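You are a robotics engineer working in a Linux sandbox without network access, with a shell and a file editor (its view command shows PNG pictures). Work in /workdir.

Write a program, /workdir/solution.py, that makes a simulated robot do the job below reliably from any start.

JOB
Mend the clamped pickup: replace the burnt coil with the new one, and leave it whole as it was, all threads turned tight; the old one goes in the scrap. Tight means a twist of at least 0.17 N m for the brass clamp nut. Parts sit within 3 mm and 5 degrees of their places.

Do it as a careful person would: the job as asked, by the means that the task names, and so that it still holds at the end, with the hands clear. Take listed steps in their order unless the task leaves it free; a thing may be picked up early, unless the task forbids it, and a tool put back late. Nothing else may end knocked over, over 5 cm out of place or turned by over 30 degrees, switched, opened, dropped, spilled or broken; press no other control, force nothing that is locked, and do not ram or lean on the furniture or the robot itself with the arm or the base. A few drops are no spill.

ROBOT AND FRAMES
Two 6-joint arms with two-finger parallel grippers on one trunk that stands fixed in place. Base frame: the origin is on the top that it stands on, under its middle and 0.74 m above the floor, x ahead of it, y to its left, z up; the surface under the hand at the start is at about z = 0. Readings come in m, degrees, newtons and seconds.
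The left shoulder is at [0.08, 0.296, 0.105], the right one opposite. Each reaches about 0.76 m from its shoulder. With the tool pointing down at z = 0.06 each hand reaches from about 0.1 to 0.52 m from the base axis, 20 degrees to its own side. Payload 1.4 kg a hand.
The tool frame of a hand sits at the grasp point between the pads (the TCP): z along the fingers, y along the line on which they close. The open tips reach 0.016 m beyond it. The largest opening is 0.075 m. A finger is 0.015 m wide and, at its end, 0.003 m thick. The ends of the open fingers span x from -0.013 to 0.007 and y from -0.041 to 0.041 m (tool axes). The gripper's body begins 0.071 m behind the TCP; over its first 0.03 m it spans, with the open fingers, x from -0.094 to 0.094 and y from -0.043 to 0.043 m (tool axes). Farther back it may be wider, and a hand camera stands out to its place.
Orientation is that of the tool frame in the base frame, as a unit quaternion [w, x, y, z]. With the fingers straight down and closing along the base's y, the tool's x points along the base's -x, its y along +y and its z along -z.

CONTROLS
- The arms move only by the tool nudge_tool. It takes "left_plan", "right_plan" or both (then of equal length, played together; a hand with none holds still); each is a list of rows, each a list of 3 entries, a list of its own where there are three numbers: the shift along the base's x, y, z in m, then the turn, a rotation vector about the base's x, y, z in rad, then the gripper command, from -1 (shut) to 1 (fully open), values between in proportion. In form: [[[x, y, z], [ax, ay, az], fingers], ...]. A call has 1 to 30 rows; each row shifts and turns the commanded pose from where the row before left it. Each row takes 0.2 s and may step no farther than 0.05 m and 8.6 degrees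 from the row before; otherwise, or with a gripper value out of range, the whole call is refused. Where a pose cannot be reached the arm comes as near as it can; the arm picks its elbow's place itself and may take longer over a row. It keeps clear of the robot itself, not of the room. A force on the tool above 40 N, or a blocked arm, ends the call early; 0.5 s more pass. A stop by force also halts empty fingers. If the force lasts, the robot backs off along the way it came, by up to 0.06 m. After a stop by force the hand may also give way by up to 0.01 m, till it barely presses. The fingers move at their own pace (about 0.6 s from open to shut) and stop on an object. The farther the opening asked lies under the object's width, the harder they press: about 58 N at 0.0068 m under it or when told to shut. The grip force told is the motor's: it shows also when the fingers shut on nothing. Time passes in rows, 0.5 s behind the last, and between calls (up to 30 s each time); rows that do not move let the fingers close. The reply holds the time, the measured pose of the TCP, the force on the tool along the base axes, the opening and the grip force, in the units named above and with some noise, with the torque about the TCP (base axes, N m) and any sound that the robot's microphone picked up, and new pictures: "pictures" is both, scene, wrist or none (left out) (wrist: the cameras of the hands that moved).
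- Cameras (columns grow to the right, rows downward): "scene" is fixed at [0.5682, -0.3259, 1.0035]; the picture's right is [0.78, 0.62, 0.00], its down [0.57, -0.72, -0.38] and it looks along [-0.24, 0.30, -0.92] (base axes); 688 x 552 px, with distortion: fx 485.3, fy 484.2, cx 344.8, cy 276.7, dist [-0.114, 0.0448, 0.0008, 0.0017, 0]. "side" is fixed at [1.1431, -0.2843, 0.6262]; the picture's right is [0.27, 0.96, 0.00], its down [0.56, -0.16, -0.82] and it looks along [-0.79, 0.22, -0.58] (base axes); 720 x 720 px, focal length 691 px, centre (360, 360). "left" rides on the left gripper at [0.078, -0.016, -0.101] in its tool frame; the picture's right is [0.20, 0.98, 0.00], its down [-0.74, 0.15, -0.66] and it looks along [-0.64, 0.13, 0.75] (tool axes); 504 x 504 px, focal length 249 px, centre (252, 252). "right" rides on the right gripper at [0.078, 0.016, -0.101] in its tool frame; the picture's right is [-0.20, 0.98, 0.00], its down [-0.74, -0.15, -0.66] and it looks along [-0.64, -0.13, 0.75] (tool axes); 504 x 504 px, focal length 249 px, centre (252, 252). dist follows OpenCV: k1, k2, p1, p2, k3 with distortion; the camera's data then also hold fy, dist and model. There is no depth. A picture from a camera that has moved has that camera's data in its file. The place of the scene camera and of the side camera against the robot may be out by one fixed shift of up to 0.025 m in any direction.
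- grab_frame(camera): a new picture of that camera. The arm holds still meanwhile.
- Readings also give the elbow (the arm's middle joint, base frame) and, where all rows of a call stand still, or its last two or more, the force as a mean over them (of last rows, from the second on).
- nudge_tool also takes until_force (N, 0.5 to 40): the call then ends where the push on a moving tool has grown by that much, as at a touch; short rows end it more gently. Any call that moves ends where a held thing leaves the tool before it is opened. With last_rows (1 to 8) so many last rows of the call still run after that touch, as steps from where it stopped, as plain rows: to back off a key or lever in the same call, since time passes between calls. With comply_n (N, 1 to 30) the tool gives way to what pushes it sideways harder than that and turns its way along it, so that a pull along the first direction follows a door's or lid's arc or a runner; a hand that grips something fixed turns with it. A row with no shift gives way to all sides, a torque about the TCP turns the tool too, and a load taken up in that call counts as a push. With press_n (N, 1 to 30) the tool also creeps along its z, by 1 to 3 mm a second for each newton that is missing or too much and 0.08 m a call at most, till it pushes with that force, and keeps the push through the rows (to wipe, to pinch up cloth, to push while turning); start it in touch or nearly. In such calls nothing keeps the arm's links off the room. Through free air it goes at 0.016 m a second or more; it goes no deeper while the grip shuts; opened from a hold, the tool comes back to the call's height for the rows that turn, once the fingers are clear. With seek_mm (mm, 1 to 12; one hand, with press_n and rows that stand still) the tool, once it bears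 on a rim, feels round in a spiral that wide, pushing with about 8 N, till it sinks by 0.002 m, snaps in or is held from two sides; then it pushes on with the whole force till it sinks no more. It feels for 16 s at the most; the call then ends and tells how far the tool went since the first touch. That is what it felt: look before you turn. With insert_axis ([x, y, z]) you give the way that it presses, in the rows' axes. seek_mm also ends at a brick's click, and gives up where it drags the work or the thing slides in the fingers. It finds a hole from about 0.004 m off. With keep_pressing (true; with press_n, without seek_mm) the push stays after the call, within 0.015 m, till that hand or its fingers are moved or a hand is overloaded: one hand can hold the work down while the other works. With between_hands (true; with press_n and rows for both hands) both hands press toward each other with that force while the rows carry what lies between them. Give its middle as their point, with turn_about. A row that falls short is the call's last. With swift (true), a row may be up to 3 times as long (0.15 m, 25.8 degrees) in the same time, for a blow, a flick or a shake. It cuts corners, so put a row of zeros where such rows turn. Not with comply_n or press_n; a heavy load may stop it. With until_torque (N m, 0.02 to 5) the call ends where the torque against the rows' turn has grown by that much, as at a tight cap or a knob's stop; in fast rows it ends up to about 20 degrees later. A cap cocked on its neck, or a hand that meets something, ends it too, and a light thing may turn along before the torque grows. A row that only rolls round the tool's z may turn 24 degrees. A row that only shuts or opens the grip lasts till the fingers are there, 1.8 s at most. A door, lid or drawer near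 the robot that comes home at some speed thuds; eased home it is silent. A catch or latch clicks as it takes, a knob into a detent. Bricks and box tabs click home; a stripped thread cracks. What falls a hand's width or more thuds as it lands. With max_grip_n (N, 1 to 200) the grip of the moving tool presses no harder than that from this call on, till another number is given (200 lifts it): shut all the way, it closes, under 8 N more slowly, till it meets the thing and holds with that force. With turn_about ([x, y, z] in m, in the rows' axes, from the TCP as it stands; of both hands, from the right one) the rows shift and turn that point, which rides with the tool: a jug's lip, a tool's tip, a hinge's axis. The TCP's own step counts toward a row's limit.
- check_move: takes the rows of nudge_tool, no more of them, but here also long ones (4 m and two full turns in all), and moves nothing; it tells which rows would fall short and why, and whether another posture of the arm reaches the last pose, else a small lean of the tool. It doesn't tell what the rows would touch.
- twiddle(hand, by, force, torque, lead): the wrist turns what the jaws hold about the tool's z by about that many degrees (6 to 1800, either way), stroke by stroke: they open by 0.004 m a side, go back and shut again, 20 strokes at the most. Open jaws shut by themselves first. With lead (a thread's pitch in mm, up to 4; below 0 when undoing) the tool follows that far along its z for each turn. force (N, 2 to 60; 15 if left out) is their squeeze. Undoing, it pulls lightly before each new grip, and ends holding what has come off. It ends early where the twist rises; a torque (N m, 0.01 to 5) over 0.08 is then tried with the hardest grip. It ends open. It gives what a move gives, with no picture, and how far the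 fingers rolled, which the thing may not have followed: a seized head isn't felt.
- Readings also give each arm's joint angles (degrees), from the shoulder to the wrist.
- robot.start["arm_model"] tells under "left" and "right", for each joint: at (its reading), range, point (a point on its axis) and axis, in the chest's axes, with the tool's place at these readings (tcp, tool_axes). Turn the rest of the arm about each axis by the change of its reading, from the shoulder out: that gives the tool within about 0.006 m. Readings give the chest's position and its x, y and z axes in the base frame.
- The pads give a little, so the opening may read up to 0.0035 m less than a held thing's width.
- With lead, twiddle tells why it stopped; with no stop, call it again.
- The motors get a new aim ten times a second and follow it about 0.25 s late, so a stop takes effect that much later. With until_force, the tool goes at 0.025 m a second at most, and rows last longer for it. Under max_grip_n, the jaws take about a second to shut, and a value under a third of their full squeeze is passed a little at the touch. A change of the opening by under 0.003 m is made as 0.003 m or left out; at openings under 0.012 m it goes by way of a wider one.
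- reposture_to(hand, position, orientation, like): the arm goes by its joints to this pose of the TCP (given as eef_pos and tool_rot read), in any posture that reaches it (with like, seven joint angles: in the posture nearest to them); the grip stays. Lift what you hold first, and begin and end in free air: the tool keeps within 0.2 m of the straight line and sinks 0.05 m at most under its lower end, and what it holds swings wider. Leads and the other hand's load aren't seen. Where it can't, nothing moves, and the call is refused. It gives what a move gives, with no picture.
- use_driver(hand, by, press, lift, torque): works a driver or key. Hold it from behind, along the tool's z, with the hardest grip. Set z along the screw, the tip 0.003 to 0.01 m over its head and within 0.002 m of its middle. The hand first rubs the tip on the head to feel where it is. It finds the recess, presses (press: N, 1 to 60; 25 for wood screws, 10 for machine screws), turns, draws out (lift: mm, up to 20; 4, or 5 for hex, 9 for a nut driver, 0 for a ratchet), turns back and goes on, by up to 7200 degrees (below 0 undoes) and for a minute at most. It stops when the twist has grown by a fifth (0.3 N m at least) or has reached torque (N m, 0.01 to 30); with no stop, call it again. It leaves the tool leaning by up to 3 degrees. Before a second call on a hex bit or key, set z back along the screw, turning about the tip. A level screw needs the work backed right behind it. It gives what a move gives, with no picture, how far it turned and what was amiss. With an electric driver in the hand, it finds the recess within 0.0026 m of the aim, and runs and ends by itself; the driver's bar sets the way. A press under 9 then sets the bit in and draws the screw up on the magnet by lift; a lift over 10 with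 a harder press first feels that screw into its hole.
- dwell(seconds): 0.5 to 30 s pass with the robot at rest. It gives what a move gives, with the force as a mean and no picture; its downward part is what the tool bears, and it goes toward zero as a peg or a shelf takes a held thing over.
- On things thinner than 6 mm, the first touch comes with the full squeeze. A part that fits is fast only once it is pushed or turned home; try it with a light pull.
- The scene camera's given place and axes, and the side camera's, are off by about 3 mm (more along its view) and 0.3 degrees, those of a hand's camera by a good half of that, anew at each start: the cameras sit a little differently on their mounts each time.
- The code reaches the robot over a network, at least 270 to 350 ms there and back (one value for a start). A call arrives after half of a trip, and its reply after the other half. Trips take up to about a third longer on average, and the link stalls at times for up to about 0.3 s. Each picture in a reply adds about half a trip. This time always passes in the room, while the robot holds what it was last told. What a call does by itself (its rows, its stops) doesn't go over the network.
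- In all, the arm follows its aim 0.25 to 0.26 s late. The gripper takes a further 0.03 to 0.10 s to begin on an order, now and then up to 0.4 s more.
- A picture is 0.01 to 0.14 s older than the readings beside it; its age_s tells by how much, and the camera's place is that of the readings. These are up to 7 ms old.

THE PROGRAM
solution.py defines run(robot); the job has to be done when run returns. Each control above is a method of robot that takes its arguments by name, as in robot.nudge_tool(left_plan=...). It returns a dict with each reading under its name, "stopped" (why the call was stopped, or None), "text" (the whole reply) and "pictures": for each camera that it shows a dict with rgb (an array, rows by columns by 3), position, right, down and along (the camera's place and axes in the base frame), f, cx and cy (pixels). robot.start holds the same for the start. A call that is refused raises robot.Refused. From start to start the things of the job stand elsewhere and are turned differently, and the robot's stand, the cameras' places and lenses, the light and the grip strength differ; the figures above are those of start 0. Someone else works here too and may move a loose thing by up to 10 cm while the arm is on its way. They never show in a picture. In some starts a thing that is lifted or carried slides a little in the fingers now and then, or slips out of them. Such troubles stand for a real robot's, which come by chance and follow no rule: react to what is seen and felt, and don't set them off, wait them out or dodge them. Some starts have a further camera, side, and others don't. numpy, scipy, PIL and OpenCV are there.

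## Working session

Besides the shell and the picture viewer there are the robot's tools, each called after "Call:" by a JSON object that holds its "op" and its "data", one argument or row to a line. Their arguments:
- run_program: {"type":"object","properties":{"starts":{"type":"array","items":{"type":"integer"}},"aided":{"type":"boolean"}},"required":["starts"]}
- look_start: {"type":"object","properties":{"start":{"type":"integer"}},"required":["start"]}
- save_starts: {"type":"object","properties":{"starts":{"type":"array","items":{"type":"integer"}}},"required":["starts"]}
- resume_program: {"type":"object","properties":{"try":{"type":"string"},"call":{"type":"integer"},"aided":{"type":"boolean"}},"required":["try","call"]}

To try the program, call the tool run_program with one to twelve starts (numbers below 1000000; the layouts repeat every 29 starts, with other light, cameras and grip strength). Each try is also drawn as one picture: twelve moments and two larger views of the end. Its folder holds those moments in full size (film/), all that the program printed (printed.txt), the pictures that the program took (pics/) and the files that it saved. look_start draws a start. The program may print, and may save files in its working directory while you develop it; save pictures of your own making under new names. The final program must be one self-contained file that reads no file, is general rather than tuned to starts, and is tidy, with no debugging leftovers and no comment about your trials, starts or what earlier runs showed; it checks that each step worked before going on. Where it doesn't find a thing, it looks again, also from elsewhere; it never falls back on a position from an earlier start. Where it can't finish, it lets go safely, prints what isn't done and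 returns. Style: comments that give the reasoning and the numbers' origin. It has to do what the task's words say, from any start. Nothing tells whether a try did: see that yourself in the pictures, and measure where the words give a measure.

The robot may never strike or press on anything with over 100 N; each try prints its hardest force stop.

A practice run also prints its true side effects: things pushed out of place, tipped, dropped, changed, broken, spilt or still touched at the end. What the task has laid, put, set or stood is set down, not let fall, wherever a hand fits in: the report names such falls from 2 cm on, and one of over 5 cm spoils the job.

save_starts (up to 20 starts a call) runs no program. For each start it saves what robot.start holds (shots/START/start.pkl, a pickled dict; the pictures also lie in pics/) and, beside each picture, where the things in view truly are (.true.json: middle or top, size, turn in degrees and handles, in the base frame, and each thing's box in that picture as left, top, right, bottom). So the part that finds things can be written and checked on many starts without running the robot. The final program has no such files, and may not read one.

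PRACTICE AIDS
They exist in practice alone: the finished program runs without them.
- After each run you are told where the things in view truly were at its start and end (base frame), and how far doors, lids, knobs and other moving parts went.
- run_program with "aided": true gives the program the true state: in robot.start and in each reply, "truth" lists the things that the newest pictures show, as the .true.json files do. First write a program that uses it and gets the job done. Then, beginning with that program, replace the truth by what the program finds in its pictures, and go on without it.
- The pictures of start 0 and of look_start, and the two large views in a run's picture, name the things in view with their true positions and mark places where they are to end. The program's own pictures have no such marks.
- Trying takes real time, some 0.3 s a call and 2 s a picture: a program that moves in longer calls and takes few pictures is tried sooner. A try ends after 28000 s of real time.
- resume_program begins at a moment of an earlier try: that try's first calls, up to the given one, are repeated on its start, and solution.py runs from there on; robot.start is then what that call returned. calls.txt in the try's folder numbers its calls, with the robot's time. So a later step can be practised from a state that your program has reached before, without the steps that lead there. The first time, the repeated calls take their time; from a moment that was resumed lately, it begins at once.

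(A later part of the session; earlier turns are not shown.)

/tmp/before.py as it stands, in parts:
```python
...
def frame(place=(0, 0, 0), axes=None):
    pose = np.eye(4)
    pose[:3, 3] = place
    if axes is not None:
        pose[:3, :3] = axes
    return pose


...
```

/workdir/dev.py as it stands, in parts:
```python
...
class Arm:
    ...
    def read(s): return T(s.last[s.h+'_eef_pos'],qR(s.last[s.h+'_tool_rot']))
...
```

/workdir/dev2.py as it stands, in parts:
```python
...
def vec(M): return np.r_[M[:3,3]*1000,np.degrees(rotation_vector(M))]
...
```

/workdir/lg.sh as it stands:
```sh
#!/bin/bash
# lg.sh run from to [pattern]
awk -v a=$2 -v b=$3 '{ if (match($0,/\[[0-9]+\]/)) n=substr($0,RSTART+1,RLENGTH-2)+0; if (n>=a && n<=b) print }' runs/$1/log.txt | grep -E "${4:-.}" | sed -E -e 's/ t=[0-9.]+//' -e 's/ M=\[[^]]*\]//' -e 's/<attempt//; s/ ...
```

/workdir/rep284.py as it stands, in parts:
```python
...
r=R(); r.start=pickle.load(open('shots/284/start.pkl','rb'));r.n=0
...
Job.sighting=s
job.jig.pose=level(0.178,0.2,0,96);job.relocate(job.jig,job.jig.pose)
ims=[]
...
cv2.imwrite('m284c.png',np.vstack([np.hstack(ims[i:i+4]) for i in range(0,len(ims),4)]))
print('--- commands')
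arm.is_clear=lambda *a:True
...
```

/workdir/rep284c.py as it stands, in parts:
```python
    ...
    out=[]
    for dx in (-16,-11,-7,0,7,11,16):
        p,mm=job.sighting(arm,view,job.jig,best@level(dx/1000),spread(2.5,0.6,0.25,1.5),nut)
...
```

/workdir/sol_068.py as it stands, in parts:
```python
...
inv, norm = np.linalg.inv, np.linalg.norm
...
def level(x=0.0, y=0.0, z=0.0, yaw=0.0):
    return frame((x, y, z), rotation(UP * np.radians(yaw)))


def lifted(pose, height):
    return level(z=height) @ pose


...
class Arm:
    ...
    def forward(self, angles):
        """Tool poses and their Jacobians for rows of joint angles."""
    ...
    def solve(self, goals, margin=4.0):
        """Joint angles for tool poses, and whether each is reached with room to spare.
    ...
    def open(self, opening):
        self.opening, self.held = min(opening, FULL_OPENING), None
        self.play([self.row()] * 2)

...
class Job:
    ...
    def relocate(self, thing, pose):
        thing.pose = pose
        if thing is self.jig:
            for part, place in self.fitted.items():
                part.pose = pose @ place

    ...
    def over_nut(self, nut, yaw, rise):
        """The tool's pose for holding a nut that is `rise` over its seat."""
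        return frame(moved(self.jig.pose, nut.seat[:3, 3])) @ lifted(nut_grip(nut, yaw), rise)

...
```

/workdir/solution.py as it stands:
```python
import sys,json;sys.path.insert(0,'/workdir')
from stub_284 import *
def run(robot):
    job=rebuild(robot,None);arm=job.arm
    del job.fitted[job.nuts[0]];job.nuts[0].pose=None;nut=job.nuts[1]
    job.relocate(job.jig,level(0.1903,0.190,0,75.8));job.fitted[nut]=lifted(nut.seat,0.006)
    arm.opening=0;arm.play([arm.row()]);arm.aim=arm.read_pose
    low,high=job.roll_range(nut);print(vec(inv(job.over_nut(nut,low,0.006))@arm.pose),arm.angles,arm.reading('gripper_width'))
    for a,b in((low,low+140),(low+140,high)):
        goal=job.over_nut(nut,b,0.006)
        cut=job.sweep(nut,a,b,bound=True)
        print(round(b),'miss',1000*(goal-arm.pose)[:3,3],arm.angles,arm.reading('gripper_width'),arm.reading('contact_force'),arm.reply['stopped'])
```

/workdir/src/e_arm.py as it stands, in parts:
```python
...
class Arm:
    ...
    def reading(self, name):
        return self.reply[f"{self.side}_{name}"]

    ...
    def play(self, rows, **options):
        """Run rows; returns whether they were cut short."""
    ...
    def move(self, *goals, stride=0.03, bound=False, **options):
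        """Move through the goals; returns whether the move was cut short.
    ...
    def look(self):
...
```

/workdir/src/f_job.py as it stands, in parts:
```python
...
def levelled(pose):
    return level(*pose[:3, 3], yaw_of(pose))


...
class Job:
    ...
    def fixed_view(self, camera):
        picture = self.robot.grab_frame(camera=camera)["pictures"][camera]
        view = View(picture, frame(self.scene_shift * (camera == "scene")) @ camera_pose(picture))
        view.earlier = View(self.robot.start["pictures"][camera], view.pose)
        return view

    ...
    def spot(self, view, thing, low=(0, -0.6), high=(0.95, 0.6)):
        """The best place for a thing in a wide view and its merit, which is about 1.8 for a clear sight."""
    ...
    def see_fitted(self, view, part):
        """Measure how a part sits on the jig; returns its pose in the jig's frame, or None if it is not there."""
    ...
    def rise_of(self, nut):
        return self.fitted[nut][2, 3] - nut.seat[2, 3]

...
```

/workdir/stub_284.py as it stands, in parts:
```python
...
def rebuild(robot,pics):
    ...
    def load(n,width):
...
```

Call:
{"op": "resume_program", "data": {
  "try": "076_start284",
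  "call": 462
}}

```text
start 284: the program ran to its end; ended at 722 s after 4 calls; force stops 0; side effects: pk nut0 is still touched; picture: runs/083_start284/film.png
truly, at the start (base frame, m): potting jig middle [0.175, 0.207, 0.033], turned -84.0 degrees; magnet plate middle [0.175, 0.207, 0.028], turned -84.0 degrees; new coil middle [0.122, 0.008, 0.016], turned 136.0 degrees; cream pickup cover middle [0.175, 0.207, 0.034], turned -84.0 degrees; blue clamp bar middle [0.175, 0.207, 0.048], turned -84.0 degrees; brass clamp nut middle [0.168, 0.269, 0.059], turned -84.0 degrees; brass clamp nut middle [0.182, 0.145, 0.059], turned -84.0 degrees; scrap top [0.275, -0.295, 0.004], turned -89.0 degrees; scrap tray middle [0.275, -0.295, 0.013], turned -89.0 degrees; pickup leaflet middle [0.526, 0.096, 0.133], turned -80.0 degrees; coil board middle [0.193, -0.032, 0.005], turned -87.0 degrees; blue cloth middle [0.266, 0.643, 0.019], its own corners [[0.216, 0.63, 0.001], [0.278, 0.555, 0.001], [0.285, 0.576, 0.063], [0.306, 0.781, 0.001]], 24% lying open
truly, at the end (base frame, m): potting jig middle [0.204, 0.192, 0.033], turned -104.0 degrees; magnet plate middle [0.205, 0.192, 0.028], turned -104.0 degrees; new coil middle [0.122, 0.008, 0.016], turned 136.0 degrees; cream pickup cover middle [0.205, 0.192, 0.034], turned -104.0 degrees; blue clamp bar middle [0.205, 0.192, 0.048], turned -104.0 degrees; brass clamp nut middle [0.22, 0.252, 0.065], turned -61.0 degrees; brass clamp nut middle [0.207, 0.069, 0.015], turned -124.0 degrees; scrap top [0.275, -0.295, 0.004], turned -89.0 degrees; scrap tray middle [0.275, -0.295, 0.013], turned -89.0 degrees; coil board middle [0.193, -0.032, 0.005], turned -87.0 degrees; pickup leaflet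 middle [0.526, 0.096, 0.133], turned -80.0 degrees; blue cloth middle [0.266, 0.643, 0.019], its own corners [[0.216, 0.63, 0.001], [0.278, 0.555, 0.001], [0.285, 0.576, 0.063], [0.306, 0.781, 0.001]], 24% lying open
[-0.6 -1.3 -0.4  1.  -4.  -3.6] [ 30.6 -26.8 134.   70.8  87.1 -95.1] 0.0225
11 miss [-1.8 -1.2  0.1] [ 12.8 -16.9 128.7  64.4  91.2  21.1] 0.0223 [2.4, 0.1, 5.1] None
91 miss [ 0.  -2.   0.3] [  3.2 -28.5 135.5  69.7  91.8  93.5] 0.023 [-1.3, 1.5, 2.1] None
```

```bash
cd /workdir && cp sol_068.py solution.py && sed -e "s/^    print(n,f'{m:.2f} {t:.2f}s'.*/    nut.slant=20*(n<500);y=yaw_of(arm.pose@DOWN);print(n,round(y,1),vec(inv(job.over_nut(nut,y,job.rise_of(nut)))@arm.pose),arm.angles)/" -e "s/for dx in (-16,-11,-7,0,7,11,16):/for dx in ():/" rep284c.py > rep284d.py && python3 rep284d.py | sed -n '/--- profile/,$p'; cat > stub_say.py <<'EOF'
def run(robot):
    s=robot.start;print(s.get('stopped'),[s['left_'+k] for k in('eef_pos','joint angles','contact_force','gripper_width')])
EOF
cp stub_say.py solution.py
```

```text
--- profile
382 -120.4 [  6.4   2.5 -22.8  -0.6  -0.9  -0. ] [ 70.4 -28.3 137.   79.9 105.9 -48.9]
384 -121.9 [ 1.6 -0.8 -0.8  0.   0.2 -0. ] [ 71.6 -27.9 142.4  75.3 106.3 -48.8]
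392 -120.9 [-6.9 -1.6 -5.9  0.  -0.   0. ] [ 73.4 -25.5 140.8  75.1 105.5 -46.1]
400 -120.4 [-8.5 -5.6 -8.1 -0.1 -0.1 -0. ] [ 73.4 -25.3 140.3  75.4 105.5 -45.7]
408 -120.8 [-9.9 -0.5 -6.1 -0.  -0.1 -0. ] [ 71.5 -24.2 140.1  74.  105.9 -47.9]
417 -120.9 [-7.1 -2.7 -7.3 -0.9  0.6  0. ] [ 71.4 -24.7 140.1  74.2 107.1 -48.2]
426 -120.0 [-3.6 -6.5 -6.4  0.1  2.2 -0. ] [ 70.1 -23.5 139.9  75.  107.7 -48.1]
433 -120.7 [-7.2 -2.6 -6.2 -0.9  0.5  0. ] [ 69.  -23.9 139.5  73.3 107.5 -50.5]
442 -120.7 [  3.9 -12.7  -9.7  -0.1   4.6   0. ] [ 69.2 -23.  139.3  76.1 110.  -49.2]
451 -120.7 [-10.2  -3.6  -7.7  -0.2  -0.2  -0. ] [ 66.4 -22.5 138.1  72.7 107.  -53.1]
460 -120.0 [  1.8 -12.5 -10.7  -0.2   5.    0. ] [ 66.9 -20.6 137.8  74.9 110.8 -50.8]
470 -120.4 [-8.2 -7.6 -9.  -0.6  0.8  0. ] [ 64.4 -21.  136.9  72.1 108.4 -54.7]
478 -120.7 [ 0.7 -9.8 -1.3 -0.7 -0.1 -0. ] [ 59.  -23.6 138.6  70.6 108.8 -60.8]
486 -120.8 [  2.2 -13.8 -10.5  -0.8   5.3   0. ] [ 63.  -18.7 136.4  72.4 112.6 -55.7]
496 -120.6 [-4.3  0.1 -1.8 -0.2  0.4  0. ] [ 57.6 -18.2 135.8  68.4 109.2 -62. ]
504 -128.5 [ -2.5  -3.1 -17.9   0.2   0.2  -0. ] [ 35.8 -29.  131.8  74.   91.2 -93.1]
506 -128.9 [-1.1  0.2 -0.1 -0.  -0.2 -0. ] [ 34.8 -28.5 135.5  69.6  90.7 -94.5]
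516 -127.7 [ -1.3   0.2 -17.7  -0.3  -0.2  -0. ] [ 34.9 -28.8 131.6  73.5  90.7 -93.1]
520 -128.0 [ 0.2  1.3  2.1  0.3 -0.3  0. ] [ 34.5 -27.8 135.6  69.1  90.7 -93.9]
545 -127.5 [-0.5  1.8  1.9  0.  -0.2  0. ] [ 34.4 -28.3 135.8  69.1  90.8 -93.5]
557 -127.3 [-0.3 -0.   2.1  0.3 -0.2  0. ] [ 34.4 -28.7 136.2  69.4  90.8 -93.3]
565 -127.1 [-1.   3.5  0.8 -0.1  0.2  0. ] [ 35.3 -28.1 135.5  69.2  91.1 -92.3]
571 -126.8 [-1.8  0.5  3.1 -0.2  0.2  0. ] [ 35.5 -29.  136.5  68.9  91.2 -91.7]
```

Call:
{"op": "resume_program", "data": {
  "try": "076_start284",
  "call": 461
}}

```text
start 284: the program ran to its end; ended at 707 s after 0 calls; force stops 0; side effects: none; picture: runs/084_start284/film.png
truly, at the start (base frame, m): potting jig middle [0.175, 0.207, 0.033], turned -84.0 degrees; magnet plate middle [0.175, 0.207, 0.028], turned -84.0 degrees; new coil middle [0.122, 0.008, 0.016], turned 136.0 degrees; cream pickup cover middle [0.175, 0.207, 0.034], turned -84.0 degrees; blue clamp bar middle [0.175, 0.207, 0.048], turned -84.0 degrees; brass clamp nut middle [0.168, 0.269, 0.059], turned -84.0 degrees; brass clamp nut middle [0.182, 0.145, 0.059], turned -84.0 degrees; scrap top [0.275, -0.295, 0.004], turned -89.0 degrees; scrap tray middle [0.275, -0.295, 0.013], turned -89.0 degrees; pickup leaflet middle [0.526, 0.096, 0.133], turned -80.0 degrees; coil board middle [0.193, -0.032, 0.005], turned -87.0 degrees; blue cloth middle [0.266, 0.643, 0.019], its own corners [[0.216, 0.63, 0.001], [0.278, 0.555, 0.001], [0.285, 0.576, 0.063], [0.306, 0.781, 0.001]], 24% lying open
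truly, at the end (base frame, m): potting jig middle [0.204, 0.192, 0.033], turned -104.0 degrees; magnet plate middle [0.205, 0.192, 0.028], turned -104.0 degrees; new coil middle [0.122, 0.008, 0.016], turned 136.0 degrees; cream pickup cover middle [0.205, 0.192, 0.034], turned -104.0 degrees; blue clamp bar middle [0.205, 0.192, 0.048], turned -104.0 degrees; brass clamp nut middle [0.22, 0.252, 0.065], turned -63.0 degrees; brass clamp nut middle [0.207, 0.069, 0.015], turned -124.0 degrees; scrap top [0.275, -0.295, 0.004], turned -89.0 degrees; scrap tray middle [0.275, -0.295, 0.013], turned -89.0 degrees; coil board middle [0.193, -0.032, 0.005], turned -87.0 degrees; pickup leaflet middle [0.526, 0.096, 0.133], turned -80.0 degrees; blue cloth middle [0.266, 0.643, 0.019], its own corners [[0.216, 0.63, 0.001], [0.278, 0.555, 0.001], [0.285, 0.576, 0.063], [0.306, 0.781, 0.001]], 24% lying open
None [[0.2198, 0.2469, 0.0829], [30.8, -26.7, 0.0, 134.1, 70.7, 87.4, -94.6], [-0.8, -0.2, -1.1], 0.0468]
```

Call:
{"op": "resume_program", "data": {
  "try": "076_start284",
  "call": 460
}}

```text
start 284: the program ran to its end; ended at 705 s after 0 calls; force stops 0; side effects: none; picture: runs/085_start284/film.png
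truly, at the start (base frame, m): potting jig middle [0.175, 0.207, 0.033], turned -84.0 degrees; magnet plate middle [0.175, 0.207, 0.028], turned -84.0 degrees; new coil middle [0.122, 0.008, 0.016], turned 136.0 degrees; cream pickup cover middle [0.175, 0.207, 0.034], turned -84.0 degrees; blue clamp bar middle [0.175, 0.207, 0.048], turned -84.0 degrees; brass clamp nut middle [0.168, 0.269, 0.059], turned -84.0 degrees; brass clamp nut middle [0.182, 0.145, 0.059], turned -84.0 degrees; scrap top [0.275, -0.295, 0.004], turned -89.0 degrees; scrap tray middle [0.275, -0.295, 0.013], turned -89.0 degrees; pickup leaflet middle [0.526, 0.096, 0.133], turned -80.0 degrees; coil board middle [0.193, -0.032, 0.005], turned -87.0 degrees; blue cloth middle [0.266, 0.643, 0.019], its own corners [[0.216, 0.63, 0.001], [0.278, 0.555, 0.001], [0.285, 0.576, 0.063], [0.306, 0.781, 0.001]], 24% lying open
truly, at the end (base frame, m): potting jig middle [0.204, 0.192, 0.033], turned -104.0 degrees; magnet plate middle [0.205, 0.192, 0.028], turned -104.0 degrees; new coil middle [0.122, 0.008, 0.016], turned 136.0 degrees; cream pickup cover middle [0.205, 0.192, 0.034], turned -104.0 degrees; blue clamp bar middle [0.205, 0.192, 0.048], turned -104.0 degrees; brass clamp nut middle [0.22, 0.252, 0.065], turned -63.0 degrees; brass clamp nut middle [0.207, 0.069, 0.015], turned -124.0 degrees; scrap top [0.275, -0.295, 0.004], turned -89.0 degrees; scrap tray middle [0.275, -0.295, 0.013], turned -89.0 degrees; coil board middle [0.193, -0.032, 0.005], turned -87.0 degrees; pickup leaflet middle [0.526, 0.096, 0.133], turned -80.0 degrees; blue cloth middle [0.266, 0.643, 0.019], its own corners [[0.216, 0.63, 0.001], [0.278, 0.555, 0.001], [0.285, 0.576, 0.063], [0.306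, 0.781, 0.001]], 24% lying open
None [[0.2207, 0.247, 0.0823], [31.0, -26.6, 0.0, 134.2, 70.4, 87.7, -94.5], [0.9, -0.6, -0.1], 0.0468]
```

Call:
{"op": "resume_program", "data": {
  "try": "076_start284",
  "call": 459
}}

```text
start 284: the program ran to its end; ended at 704 s after 0 calls; force stops 0; side effects: none; picture: runs/086_start284/film.png
truly, at the start (base frame, m): potting jig middle [0.175, 0.207, 0.033], turned -84.0 degrees; magnet plate middle [0.175, 0.207, 0.028], turned -84.0 degrees; new coil middle [0.122, 0.008, 0.016], turned 136.0 degrees; cream pickup cover middle [0.175, 0.207, 0.034], turned -84.0 degrees; blue clamp bar middle [0.175, 0.207, 0.048], turned -84.0 degrees; brass clamp nut middle [0.168, 0.269, 0.059], turned -84.0 degrees; brass clamp nut middle [0.182, 0.145, 0.059], turned -84.0 degrees; scrap top [0.275, -0.295, 0.004], turned -89.0 degrees; scrap tray middle [0.275, -0.295, 0.013], turned -89.0 degrees; pickup leaflet middle [0.526, 0.096, 0.133], turned -80.0 degrees; coil board middle [0.193, -0.032, 0.005], turned -87.0 degrees; blue cloth middle [0.266, 0.643, 0.019], its own corners [[0.216, 0.63, 0.001], [0.278, 0.555, 0.001], [0.285, 0.576, 0.063], [0.306, 0.781, 0.001]], 24% lying open
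truly, at the end (base frame, m): potting jig middle [0.204, 0.192, 0.033], turned -104.0 degrees; magnet plate middle [0.205, 0.192, 0.028], turned -104.0 degrees; new coil middle [0.122, 0.008, 0.016], turned 136.0 degrees; cream pickup cover middle [0.205, 0.192, 0.034], turned -104.0 degrees; blue clamp bar middle [0.205, 0.192, 0.048], turned -104.0 degrees; brass clamp nut middle [0.22, 0.252, 0.065], turned -63.0 degrees; brass clamp nut middle [0.207, 0.069, 0.015], turned -124.0 degrees; scrap top [0.275, -0.295, 0.004], turned -89.0 degrees; scrap tray middle [0.275, -0.295, 0.013], turned -89.0 degrees; coil board middle [0.193, -0.032, 0.005], turned -87.0 degrees; pickup leaflet middle [0.526, 0.096, 0.133], turned -80.0 degrees; blue cloth middle [0.266, 0.643, 0.019], its own corners [[0.216, 0.63, 0.001], [0.278, 0.555, 0.001], [0.285, 0.576, 0.063], [0.306, 0.781, 0.001]], 24% lying open
None [[0.2207, 0.2468, 0.0822], [31.0, -26.6, 0.0, 134.3, 70.4, 87.7, -94.5], [0.6, -0.2, 1.1], 0.0468]
```

```bash
cd /workdir && cp sol_068.py solution.py && cat > t284.py <<'EOF'
import sys;sys.path.insert(0,'/workdir')
from stub_284 import *
class Rb: start=pickle.load(open('/workdir/shots/284/start.pkl','rb'))
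job=rebuild(Rb(),None);arm=job.arm;nut=job.nuts[1];print(arm.offsets)
job.relocate(job.jig,level(0.1903,0.190,0,75.8));job.fitted[nut]=lifted(nut.seat,0.006)
def fk(a): return arm.forward(np.array([a])+arm.offsets)[0][0],arm.forward(np.array([a]))[0][0]
for a in ([34.8,-28.5,135.5,69.6,90.7,-94.5],[31.0,-26.6,134.3,70.4,87.7,-94.5],[13.4,-21.3,130.6,58.8,93.9,24.5]):
    t,p=fk(a);print(vec(inv(job.over_nut(nut,-128.9,0.006))@t),p[:3,3]*1000)
for dx in(-14,-10,-5,0,5,10):
    job.relocate(job.jig,level(0.1903,0.190,0,75.8)@level(dx/1000))
    g=job.over_nut(nut,-128.9,0.006);a,ok=arm.solve([g],0);print(dx,a[0],ok)
EOF
python3 t284.py
```

```text
[ 0.  -0.1  0.8  2.7 -1.   0.4]
[-1.1  0.2  0.1  0.  -0.3  0. ] [220.2 244.3  83.3]
[-0.2 -1.3  1.1  1.2 -3.4 -3.8] [220.3 246.8  81.7]
[   9.7   13.5   -0.   -10.5   -5.  -140.2] [238.9 250.2  82.1]
-14 [ 39.6 -27.2 134.8  68.9  91.  -89.6] [ True]
-10 [ 38.3 -27.6 135.1  69.1  91.  -91. ] [ True]
-5 [ 36.5 -28.1 135.3  69.4  91.  -92.8] [ True]
0 [ 34.7 -28.6 135.6  69.6  91.  -94.6] [ True]
5 [ 32.8 -29.  135.8  69.8  91.  -96.5] [ True]
10 [ 30.9 -29.4 136.   70.   91.  -98.4] [ True]
```

```bash
cd /workdir && cat > stub_284b.py <<'EOF'
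import sys,json;sys.path.insert(0,'/workdir')
from stub_284 import *
def run(robot):
    job=rebuild(robot,None);arm=job.arm
    arm.opening=0.0465;arm.play([arm.row()]);arm.aim=arm.read_pose
    del job.fitted[job.nuts[0]];job.nuts[0].pose=None;nut=job.nuts[1]
    job.relocate(job.jig,level(0.1903,0.190,0,75.8));job.fitted[nut]=lifted(nut.seat,0.006)
    low,high=-128.9,91.1
    def say(tag,goal): print(tag,vec(inv(goal)@arm.pose),arm.angles,arm.reading('gripper_width'),arm.reading('contact_force'),arm.reply['stopped'],[x for x in arm.reply['text'].split('\n') if not x.startswith(('left_','right_','time_s','chest','left joints','right joints','stops so'))])
    say('start',job.over_nut(nut,low,0.006))
    for k in range(2):
        job.see_fitted(arm.look(),nut);print('  jig',vec(job.jig.pose),job.rise_of(nut))
        for _ in range(2):
            g=job.over_nut(nut,low,job.rise_of(nut));arm.move(g,stride=0.015);say('settle',g)
    for d in ((0,.003,0),(0,0,-.003),(-.003,0,0),(0,.003,-.003)):
        h=frame(np.array(d))@g;arm.move(h,stride=0.015);say(str(d),h)
EOF
cp stub_284b.py solution.py
```

```text
(no output)
```

Call:
{"op": "resume_program", "data": {
  "try": "076_start284",
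  "call": 457
}}

```text
start 284: the program ran to its end; ended at 719 s after 11 calls; force stops 0; side effects: none; picture: runs/087_start284/film.png
truly, at the start (base frame, m): potting jig middle [0.175, 0.207, 0.033], turned -84.0 degrees; magnet plate middle [0.175, 0.207, 0.028], turned -84.0 degrees; new coil middle [0.122, 0.008, 0.016], turned 136.0 degrees; cream pickup cover middle [0.175, 0.207, 0.034], turned -84.0 degrees; blue clamp bar middle [0.175, 0.207, 0.048], turned -84.0 degrees; brass clamp nut middle [0.168, 0.269, 0.059], turned -84.0 degrees; brass clamp nut middle [0.182, 0.145, 0.059], turned -84.0 degrees; scrap top [0.275, -0.295, 0.004], turned -89.0 degrees; scrap tray middle [0.275, -0.295, 0.013], turned -89.0 degrees; pickup leaflet middle [0.526, 0.096, 0.133], turned -80.0 degrees; coil board middle [0.193, -0.032, 0.005], turned -87.0 degrees; blue cloth middle [0.266, 0.643, 0.019], its own corners [[0.216, 0.63, 0.001], [0.278, 0.555, 0.001], [0.285, 0.576, 0.063], [0.306, 0.781, 0.001]], 24% lying open
truly, at the end (base frame, m): potting jig middle [0.204, 0.192, 0.033], turned -104.0 degrees; magnet plate middle [0.205, 0.192, 0.028], turned -104.0 degrees; new coil middle [0.122, 0.008, 0.016], turned 136.0 degrees; cream pickup cover middle [0.205, 0.192, 0.034], turned -104.0 degrees; blue clamp bar middle [0.205, 0.192, 0.048], turned -104.0 degrees; brass clamp nut middle [0.22, 0.252, 0.065], turned -63.0 degrees; brass clamp nut middle [0.207, 0.069, 0.015], turned -124.0 degrees; scrap top [0.275, -0.295, 0.004], turned -89.0 degrees; scrap tray middle [0.275, -0.295, 0.013], turned -89.0 degrees; coil board middle [0.193, -0.032, 0.005], turned -87.0 degrees; pickup leaflet middle [0.526,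 0.096, 0.133], turned -80.0 degrees; blue cloth middle [0.266, 0.643, 0.019], its own corners [[0.216, 0.63, 0.001], [0.278, 0.555, 0.001], [0.285, 0.576, 0.063], [0.306, 0.781, 0.001]], 24% lying open; grey t-shirt middle [0.015, 0.656, 0.041], its own corners (two of the hem, then the upper outer ends) [[-0.121, 0.7, 0.002], [0.015, 0.674, 0.001], [-0.071, 0.579, 0.003], [-0.055, 0.735, 0.001]], the middle of its top edge [0.154, 0.647, 0.009], 13% lying open
start [ 0.2 -2.  -1.1  1.2 -3.3 -4. ] [ 30.9 -26.7 133.9  71.   87.7 -94.4] 0.0468 [1.0, -1.1, 1.5] None []
  jig [190.3 191.8   0.2   0.    0.   76.3] 0.005999999999999998
settle [-1.8  0.8  0.3 -0.2 -0.8 -0.3] [ 34.1 -28.8 135.6  69.7  90.2 -94.9] 0.0468 [1.3, -0.9, 1.4] None []
settle [-0.   0.5  0.2  0.   0.1  0.2] [ 34.4 -28.9 135.8  69.6  91.1 -95.1] 0.0468 [0.7, -0.7, 1.4] None []
  jig [189.6 191.6  -0.3  -0.1   0.   76.2] 0.005999999999999998
settle [ 0.4  0.3 -0.3 -0.1  0.2  0.2] [ 34.4 -29.1 136.   69.6  91.1 -95. ] 0.0468 [0.6, -0.2, -0.4] None []
settle [ 0.2  0.4 -0.3 -0.1  0.   0.2] [ 34.4 -29.1 136.   69.6  91.  -95. ] 0.0468 [0.8, 0.3, 0.2] None []
(0, 0.003, 0) [ 0.1  0.6  0.4 -0.   0.2 -0.1] [ 33.5 -29.5 136.3  69.6  91.  -95.7] 0.0468 [0.3, -1.8, 0.2] None []
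(0, 0, -0.003) [ 0.  -0.9  0.3  0.   0.1  0.3] [ 34.4 -29.3 136.9  69.   91.  -95.2] 0.0468 [0.0, 1.4, 0.4] None []
(-0.003, 0, 0) [ 0.2  1.8  0.8 -0.1  0.1  0. ] [ 35.1 -29.3 136.3  69.6  91.  -94.2] 0.0468 [1.5, 0.7, -2.0] None []
(0, 0.003, -0.003) [ 1.1 -0.5 -1.2  0.2 -0.1 -0.3] [ 33.  -29.2 136.5  69.6  90.9 -96. ] 0.0468 [-1.0, -0.3, -0.9] None []
```

```bash
cd /workdir && cp sol_068.py solution.py && W=200 ./lg.sh 077_start284 113 207 "sweep<unscrew|fitted|shut" | sed -E 's/ E=\[[^]]*\]//; s/ lead=.*//; s/ at .* rel/ rel/' | awk 'BEGIN{ORS=""} /fitted/{print "\n" $1,"rise",$8,$9} /shut/{for(i=1;i<=NF;i++) if($i~/^w=/) print " shut",$i} /sweep/{for(i=1;i<=NF;i++) if($i~/^w=/) print " ",$i}'; echo; grep -E "sweep<unscrew" runs/077_start284/log.txt | grep "w=0.02" | sed -E 's/^(\[[0-9]+\]).* M=(\[[^]]*\]) (w=[0-9.]+).*/\1 \2 \3/' | tr '\n' ';'; sed -n 220,232p solution.py
```

```text
[115] rise 0. 53.8
[117] rise -0.1 52.7 shut w=0.0237  w=0.0232  w=0.0462
[125] rise 0. 53.2 shut w=0.0225  w=0.0223  w=0.0463
[132] rise 0. 54.3 shut w=0.0224  w=0.0224  w=0.0463
[138] rise -0.1 54.5 shut w=0.023  w=0.0224  w=0.0463
[144] rise -0.1 55.1 shut w=0.0227  w=0.0225  w=0.0465
[151] rise 0.1 55.7 shut w=0.023  w=0.0225  w=0.0465
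[157] rise 0. 56. shut w=0.0232  w=0.0225  w=0.0465
[164] rise -0. 56.8 shut w=0.0231  w=0.0225  w=0.0465
[170] rise -0.1 57.6 shut w=0.023  w=0.0225  w=0.0465
[177] rise -0.1 58.2 shut w=0.023  w=0.0225  w=0.0465
[183] rise -0. 58.7 shut w=0.0232  w=0.023  w=0.0461
[189] rise -0. 58.5 shut w=0.0235  w=0.0235  w=0.0465
[195] rise -0. 58.4 shut w=0.0237
[122] [-0.11, -0.2, -0.02] w=0.0232;[129] [-0.19, 0.06, -0.02] w=0.0223;[135] [0.18, 0.23, -0.02] w=0.0224;[141] [-0.09, -0.22, -0.02] w=0.0224;[148] [-0.15, -0.17, -0.05] w=0.0225;[154] [0.04, -0.03, -0.06] w=0.0225;[161] [0.0, -0.13, -0.06] w=0.0225;[167] [0.03, -0.02, -0.02] w=0.0225;[174] [0.08, -0.05, -0.05] w=0.0225;[180] [-0.02, -0.02, -0.04] w=0.0225;[186] [0.0, -0.01, -0.07] w=0.023;[192] [-0.02, -0.05, -0.03] w=0.0235;[216] [0.11, 0.28, 0.01] w=0.0223;[222] [0.04, 0.14, -0.04] w=0.0223;[228] [0.03, 0.23, -0.06] w=0.0223;[234] [-0.05, 0.25, -0.05] w=0.0223;[240] [-0.03, 0.16, -0.04] w=0.0223;[246] [-0.04, 0.17, 0.0] w=0.0224;[252] [0.03, -0.03, -0.02] w=0.0223;[258] [0.09, -0.03, -0.05] w=0.0223;[265] [-0.15, 0.04, -0.02] w=0.0223;[271] [-0.06, 0.18, -0.05] w=0.0224;[277] [0.19, 0.07, -0.04] w=0.0224;[283] [0.03, 0.04, -0.04] w=0.0224;[289] [0.19, 0.06, -0.05] w=0.0224;[295] [0.0, -0.01, -0.08] w=0.0223;[301] [0.05, 0.19, -0.02] w=0.0224;[307] [0.05, -0.04, -0.03] w=0.0224;[316] [0.08, 0.07, -0.04] w=0.0224;[322] [0.13, 0.13, -0.05] w=0.0224;[329] [0.13, 0.12, -0.08] w=0.0223;[335] [0.03, 0.17, -0.02] w=0.0224;[341] [0.19, -0.13, -0.03] w=0.0224;[347] [0.2, -0.03, -0.06] w=0.0224;[353] [0.15, -0.01, -0.04] w=0.0224;[359] [0.01, 0.04, -0.04] w=0.0224;[365] [0.02, 0.02, 0.0] w=0.0223;[371] [-0.02, 0.0, -0.02] w=0.0223;[377] [0.0, 0.07, -0.02] w=0.0224;[383] [-0.02, 0.07, -0.04] w=0.0224;
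STUD_X, STUD_TOP = 0.062, 0.066
PIN_X, PIN_TOP = 0.025, 0.037
BOARD_TOP, TRAY_FLOOR, TRAY_RIM = 0.009, 0.004, 0.025
PITCH = 0.001  # rise of a nut in one turn
THREAD_LENGTH = 0.006  # a nut that has risen so far is free


# Colours are tests on View.colours, in which the mat is (0, 0, 1).
def mat(red, blue, light):
    return (np.hypot(red, blue) < 0.075) & (light > 0.4) & (light < 1.6)
```

```bash
cd /workdir && python3 - <<'EOF'
src=open('rep284.py').read().split("print('--- commands')")[0]
src=src.replace("job.jig.pose=level(0.178,0.2,0,96);job.relocate(job.jig,job.jig.pose)","""d='runs/076_start284/pics/001_scene'
pic=json.load(open(d+'.json'));pic['rgb']=cv2.imread(d+'.png')[...,::-1]
r.grab_frame=lambda camera:{'pictures':{'scene':pic}}
p,m=job.spot(job.fixed_view('scene'),job.jig);print('scene',vec(p),m);job.jig.pose=levelled(p)""")
open('rep284e.py','w').write(src)
EOF
python3 rep284e.py
```

```text
scene [184.8 212.    0.7   0.4  -0.1  96.7] 1.8533005622685994
      sighting [180.  206.7  -3.2   4.2  -5.6  97.3] 0.56
      sighting [181.1 197.5   0.1  -3.2  -1.8  96.1] 0.97
6 True
   [164.7 201.7   0.    0.    0.   96.1] [-0.   0.7  0.2  2.1 -1.  -0. ]
      sighting [165.3 200.5   0.2  -0.3  -0.1  96. ] 0.98
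10 True
   [164.5 200.9   0.    0.    0.   96. ] [ 0.   0.9  0.2  2.2 -1.  -0. ]
      sighting [161.6 198.7   0.4   0.    1.1  95.9] 0.95
15 True
   [162.5 203.5   0.    0.    0.   96.1] [-0.   0.4  0.6  2.5 -0.6  0.1]
      sighting [162.1 203.3  -1.7  -0.4   0.4  96.2] 0.91
18 True
   [162.  204.5   0.    0.    0.   96.2] [ 0.   0.3  0.6  2.7 -0.5  0.2]
      sighting [162.7 203.8  -0.3  -1.1   0.1  96.3] 0.92
21 True
   [161.6 204.9   0.    0.    0.   96.3] [-0.   0.4  0.6  2.8 -0.5  0.3]
      sighting [159.3 208.7   0.1   0.9  -1.   96.1] 0.96
123 True
   [161.  204.5   0.    0.    0.   96.4] [-0.   0.4  0.6  2.7 -0.8  0.4]
      sighting [158.4 206.6  -0.5   1.3  -0.2  96.4] 0.97
125 True
   [160.5 204.2   0.    0.    0.   96.5] [-0.   0.2  0.7  2.6 -0.9  0.4]
      sighting [158.8 205.4  -1.4   0.6   0.9  96.5] 0.94
128 True
   [159.7 204.8   0.    0.    0.   96.5] [ 0.  -0.1  0.9  2.6 -1.   0.4]
132
      sighting [159.7 204.1  -0.3   0.1   0.4  96.2] 0.92
   [160.1 203.6   0.4  -0.1  -0.   96.2] nut in tool [-4.2 10.8 43.2]
136
      sighting [160.2 205.6  -1.    0.1   0.4  97.1] 0.91
   [160.5 205.4  -0.7   0.    0.   97.3] nut in tool [-2.7 10.8 26.3]
147
      sighting [161.2 200.4  -1.2   0.2   0.3  97.6] 0.94
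   [161.7 199.2  -0.2  -0.    0.   97.8] nut in tool [-22.3  28.8  23.8]
156
      sighting [162.2 203.   -0.3  -0.1   0.3  97.9] 0.94
   [162.5 202.5   0.3  -0.1  -0.   97.9] nut in tool [ 0.6 15.1 42.3]
160
      sighting [162.6 205.1  -1.2   0.3   0.4  98.5] 0.96
   [162.8 204.9  -0.8  -0.    0.   98.4] nut in tool [-1.2 13.1 27.4]
165
      sighting [162.7 203.7  -0.3  -0.    0.3  98.2] 0.95
   [163.  203.2   0.3  -0.   -0.1  98.2] nut in tool [-3.4 13.7 44.2]
169
      sighting [162.2 204.8  -1.1   0.2   0.4  98.6] 0.97
   [162.2 204.6  -0.8   0.    0.   98.4] nut in tool [-4.6 11.9 27.3]
178
      sighting [162.2 203.2  -0.4   0.    0.3  98.3] 0.94
   [162.6 202.7   0.2  -0.   -0.   98.3] nut in tool [-5.2 12.  44.1]
181
      sighting [161.9 204.1  -1.4   0.3   0.4  98.6] 0.97
   [161.9 204.   -1.1  -0.    0.1  98.5] nut in tool [-4.7 12.2 27.4]
187
      sighting [162.4 203.3  -0.3  -0.1   0.4  98.3] 0.95
   [162.7 202.8   0.2  -0.   -0.   98.3] nut in tool [-3.7  7.6 45.1]
```

```bash
cd /workdir && ls && cmp solution.py sol_068.py && echo same && wc -l solution.py src/*.py
```

```text
__pycache__
aims.py
awk.json
ba.py
build.py
cal.pkl
coil_seated.png
coilcheck.py
coilcheck2.py
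col.py
dbg
dev.py
dev2.py
drops.json
ed.py
elbows.py
faces.pkl
fing.py
fing2.py
fing3.py
fing4.py
fit_near.py
geo.py
ik_near.py
iktest.py
kin0.py
lay.py
lay2.py
leaf24.py
lean233.py
lg.sh
lib.py
log.txt
m1.png
m232.png
m241.png
m262.png
m284a.png
m284b.png
m284c.png
m_leaf.png
m_nut204.png
m_tray203.png
m_tray203b.png
misses.py
mont.py
mtray.png
ortho.py
papertest.py
papertest.txt
papertest2.py
pics
playstat.py
playsum.py
porch.py
rep.py
rep241.png
rep241.py
rep241b.py
rep284.py
rep284b.py
rep284c.py
rep284d.py
rep284e.py
resume.json
room45.py
runs
seated.pkl
shots
show.py
sol_019.py
sol_029.py
sol_035.py
sol_042.py
sol_049.py
sol_062.py
sol_065.py
sol_068.py
solution.py
src
src_015
src_018
src_029
start0
stub_262.py
stub_284.py
stub_284b.py
stub_awkward.py
stub_crowd.py
stub_drops.py
stub_full.py
stub_inject.py
stub_lineup.py
stub_near.py
stub_paths.py
stub_phantom.py
stub_play.py
stub_resume.py
stub_say.py
stub_scrap.py
stub_text.py
stub_twist.py
stub_twist2.py
t1.py
t10.py
t11.py
t12.py
t13.py
t14.py
t15.py
t16.py
t2.py
t284.py
t3.py
t4.py
t5.py
t6.py
t7.py
t8.py
t9.py
tq.sh
tray_fit.py
tray_fit2.py
tray_plan.py
traycases.pkl
traytest.py
traytest2.py
tv.py
unused.py
v
v1.png
same
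  1874 solution.py
    12 src/a_head.py
   204 src/b_geometry.py
   108 src/c_things.py
   204 src/d_vision.py
   295 src/e_arm.py
  1065 src/f_job.py
  3762 total
```

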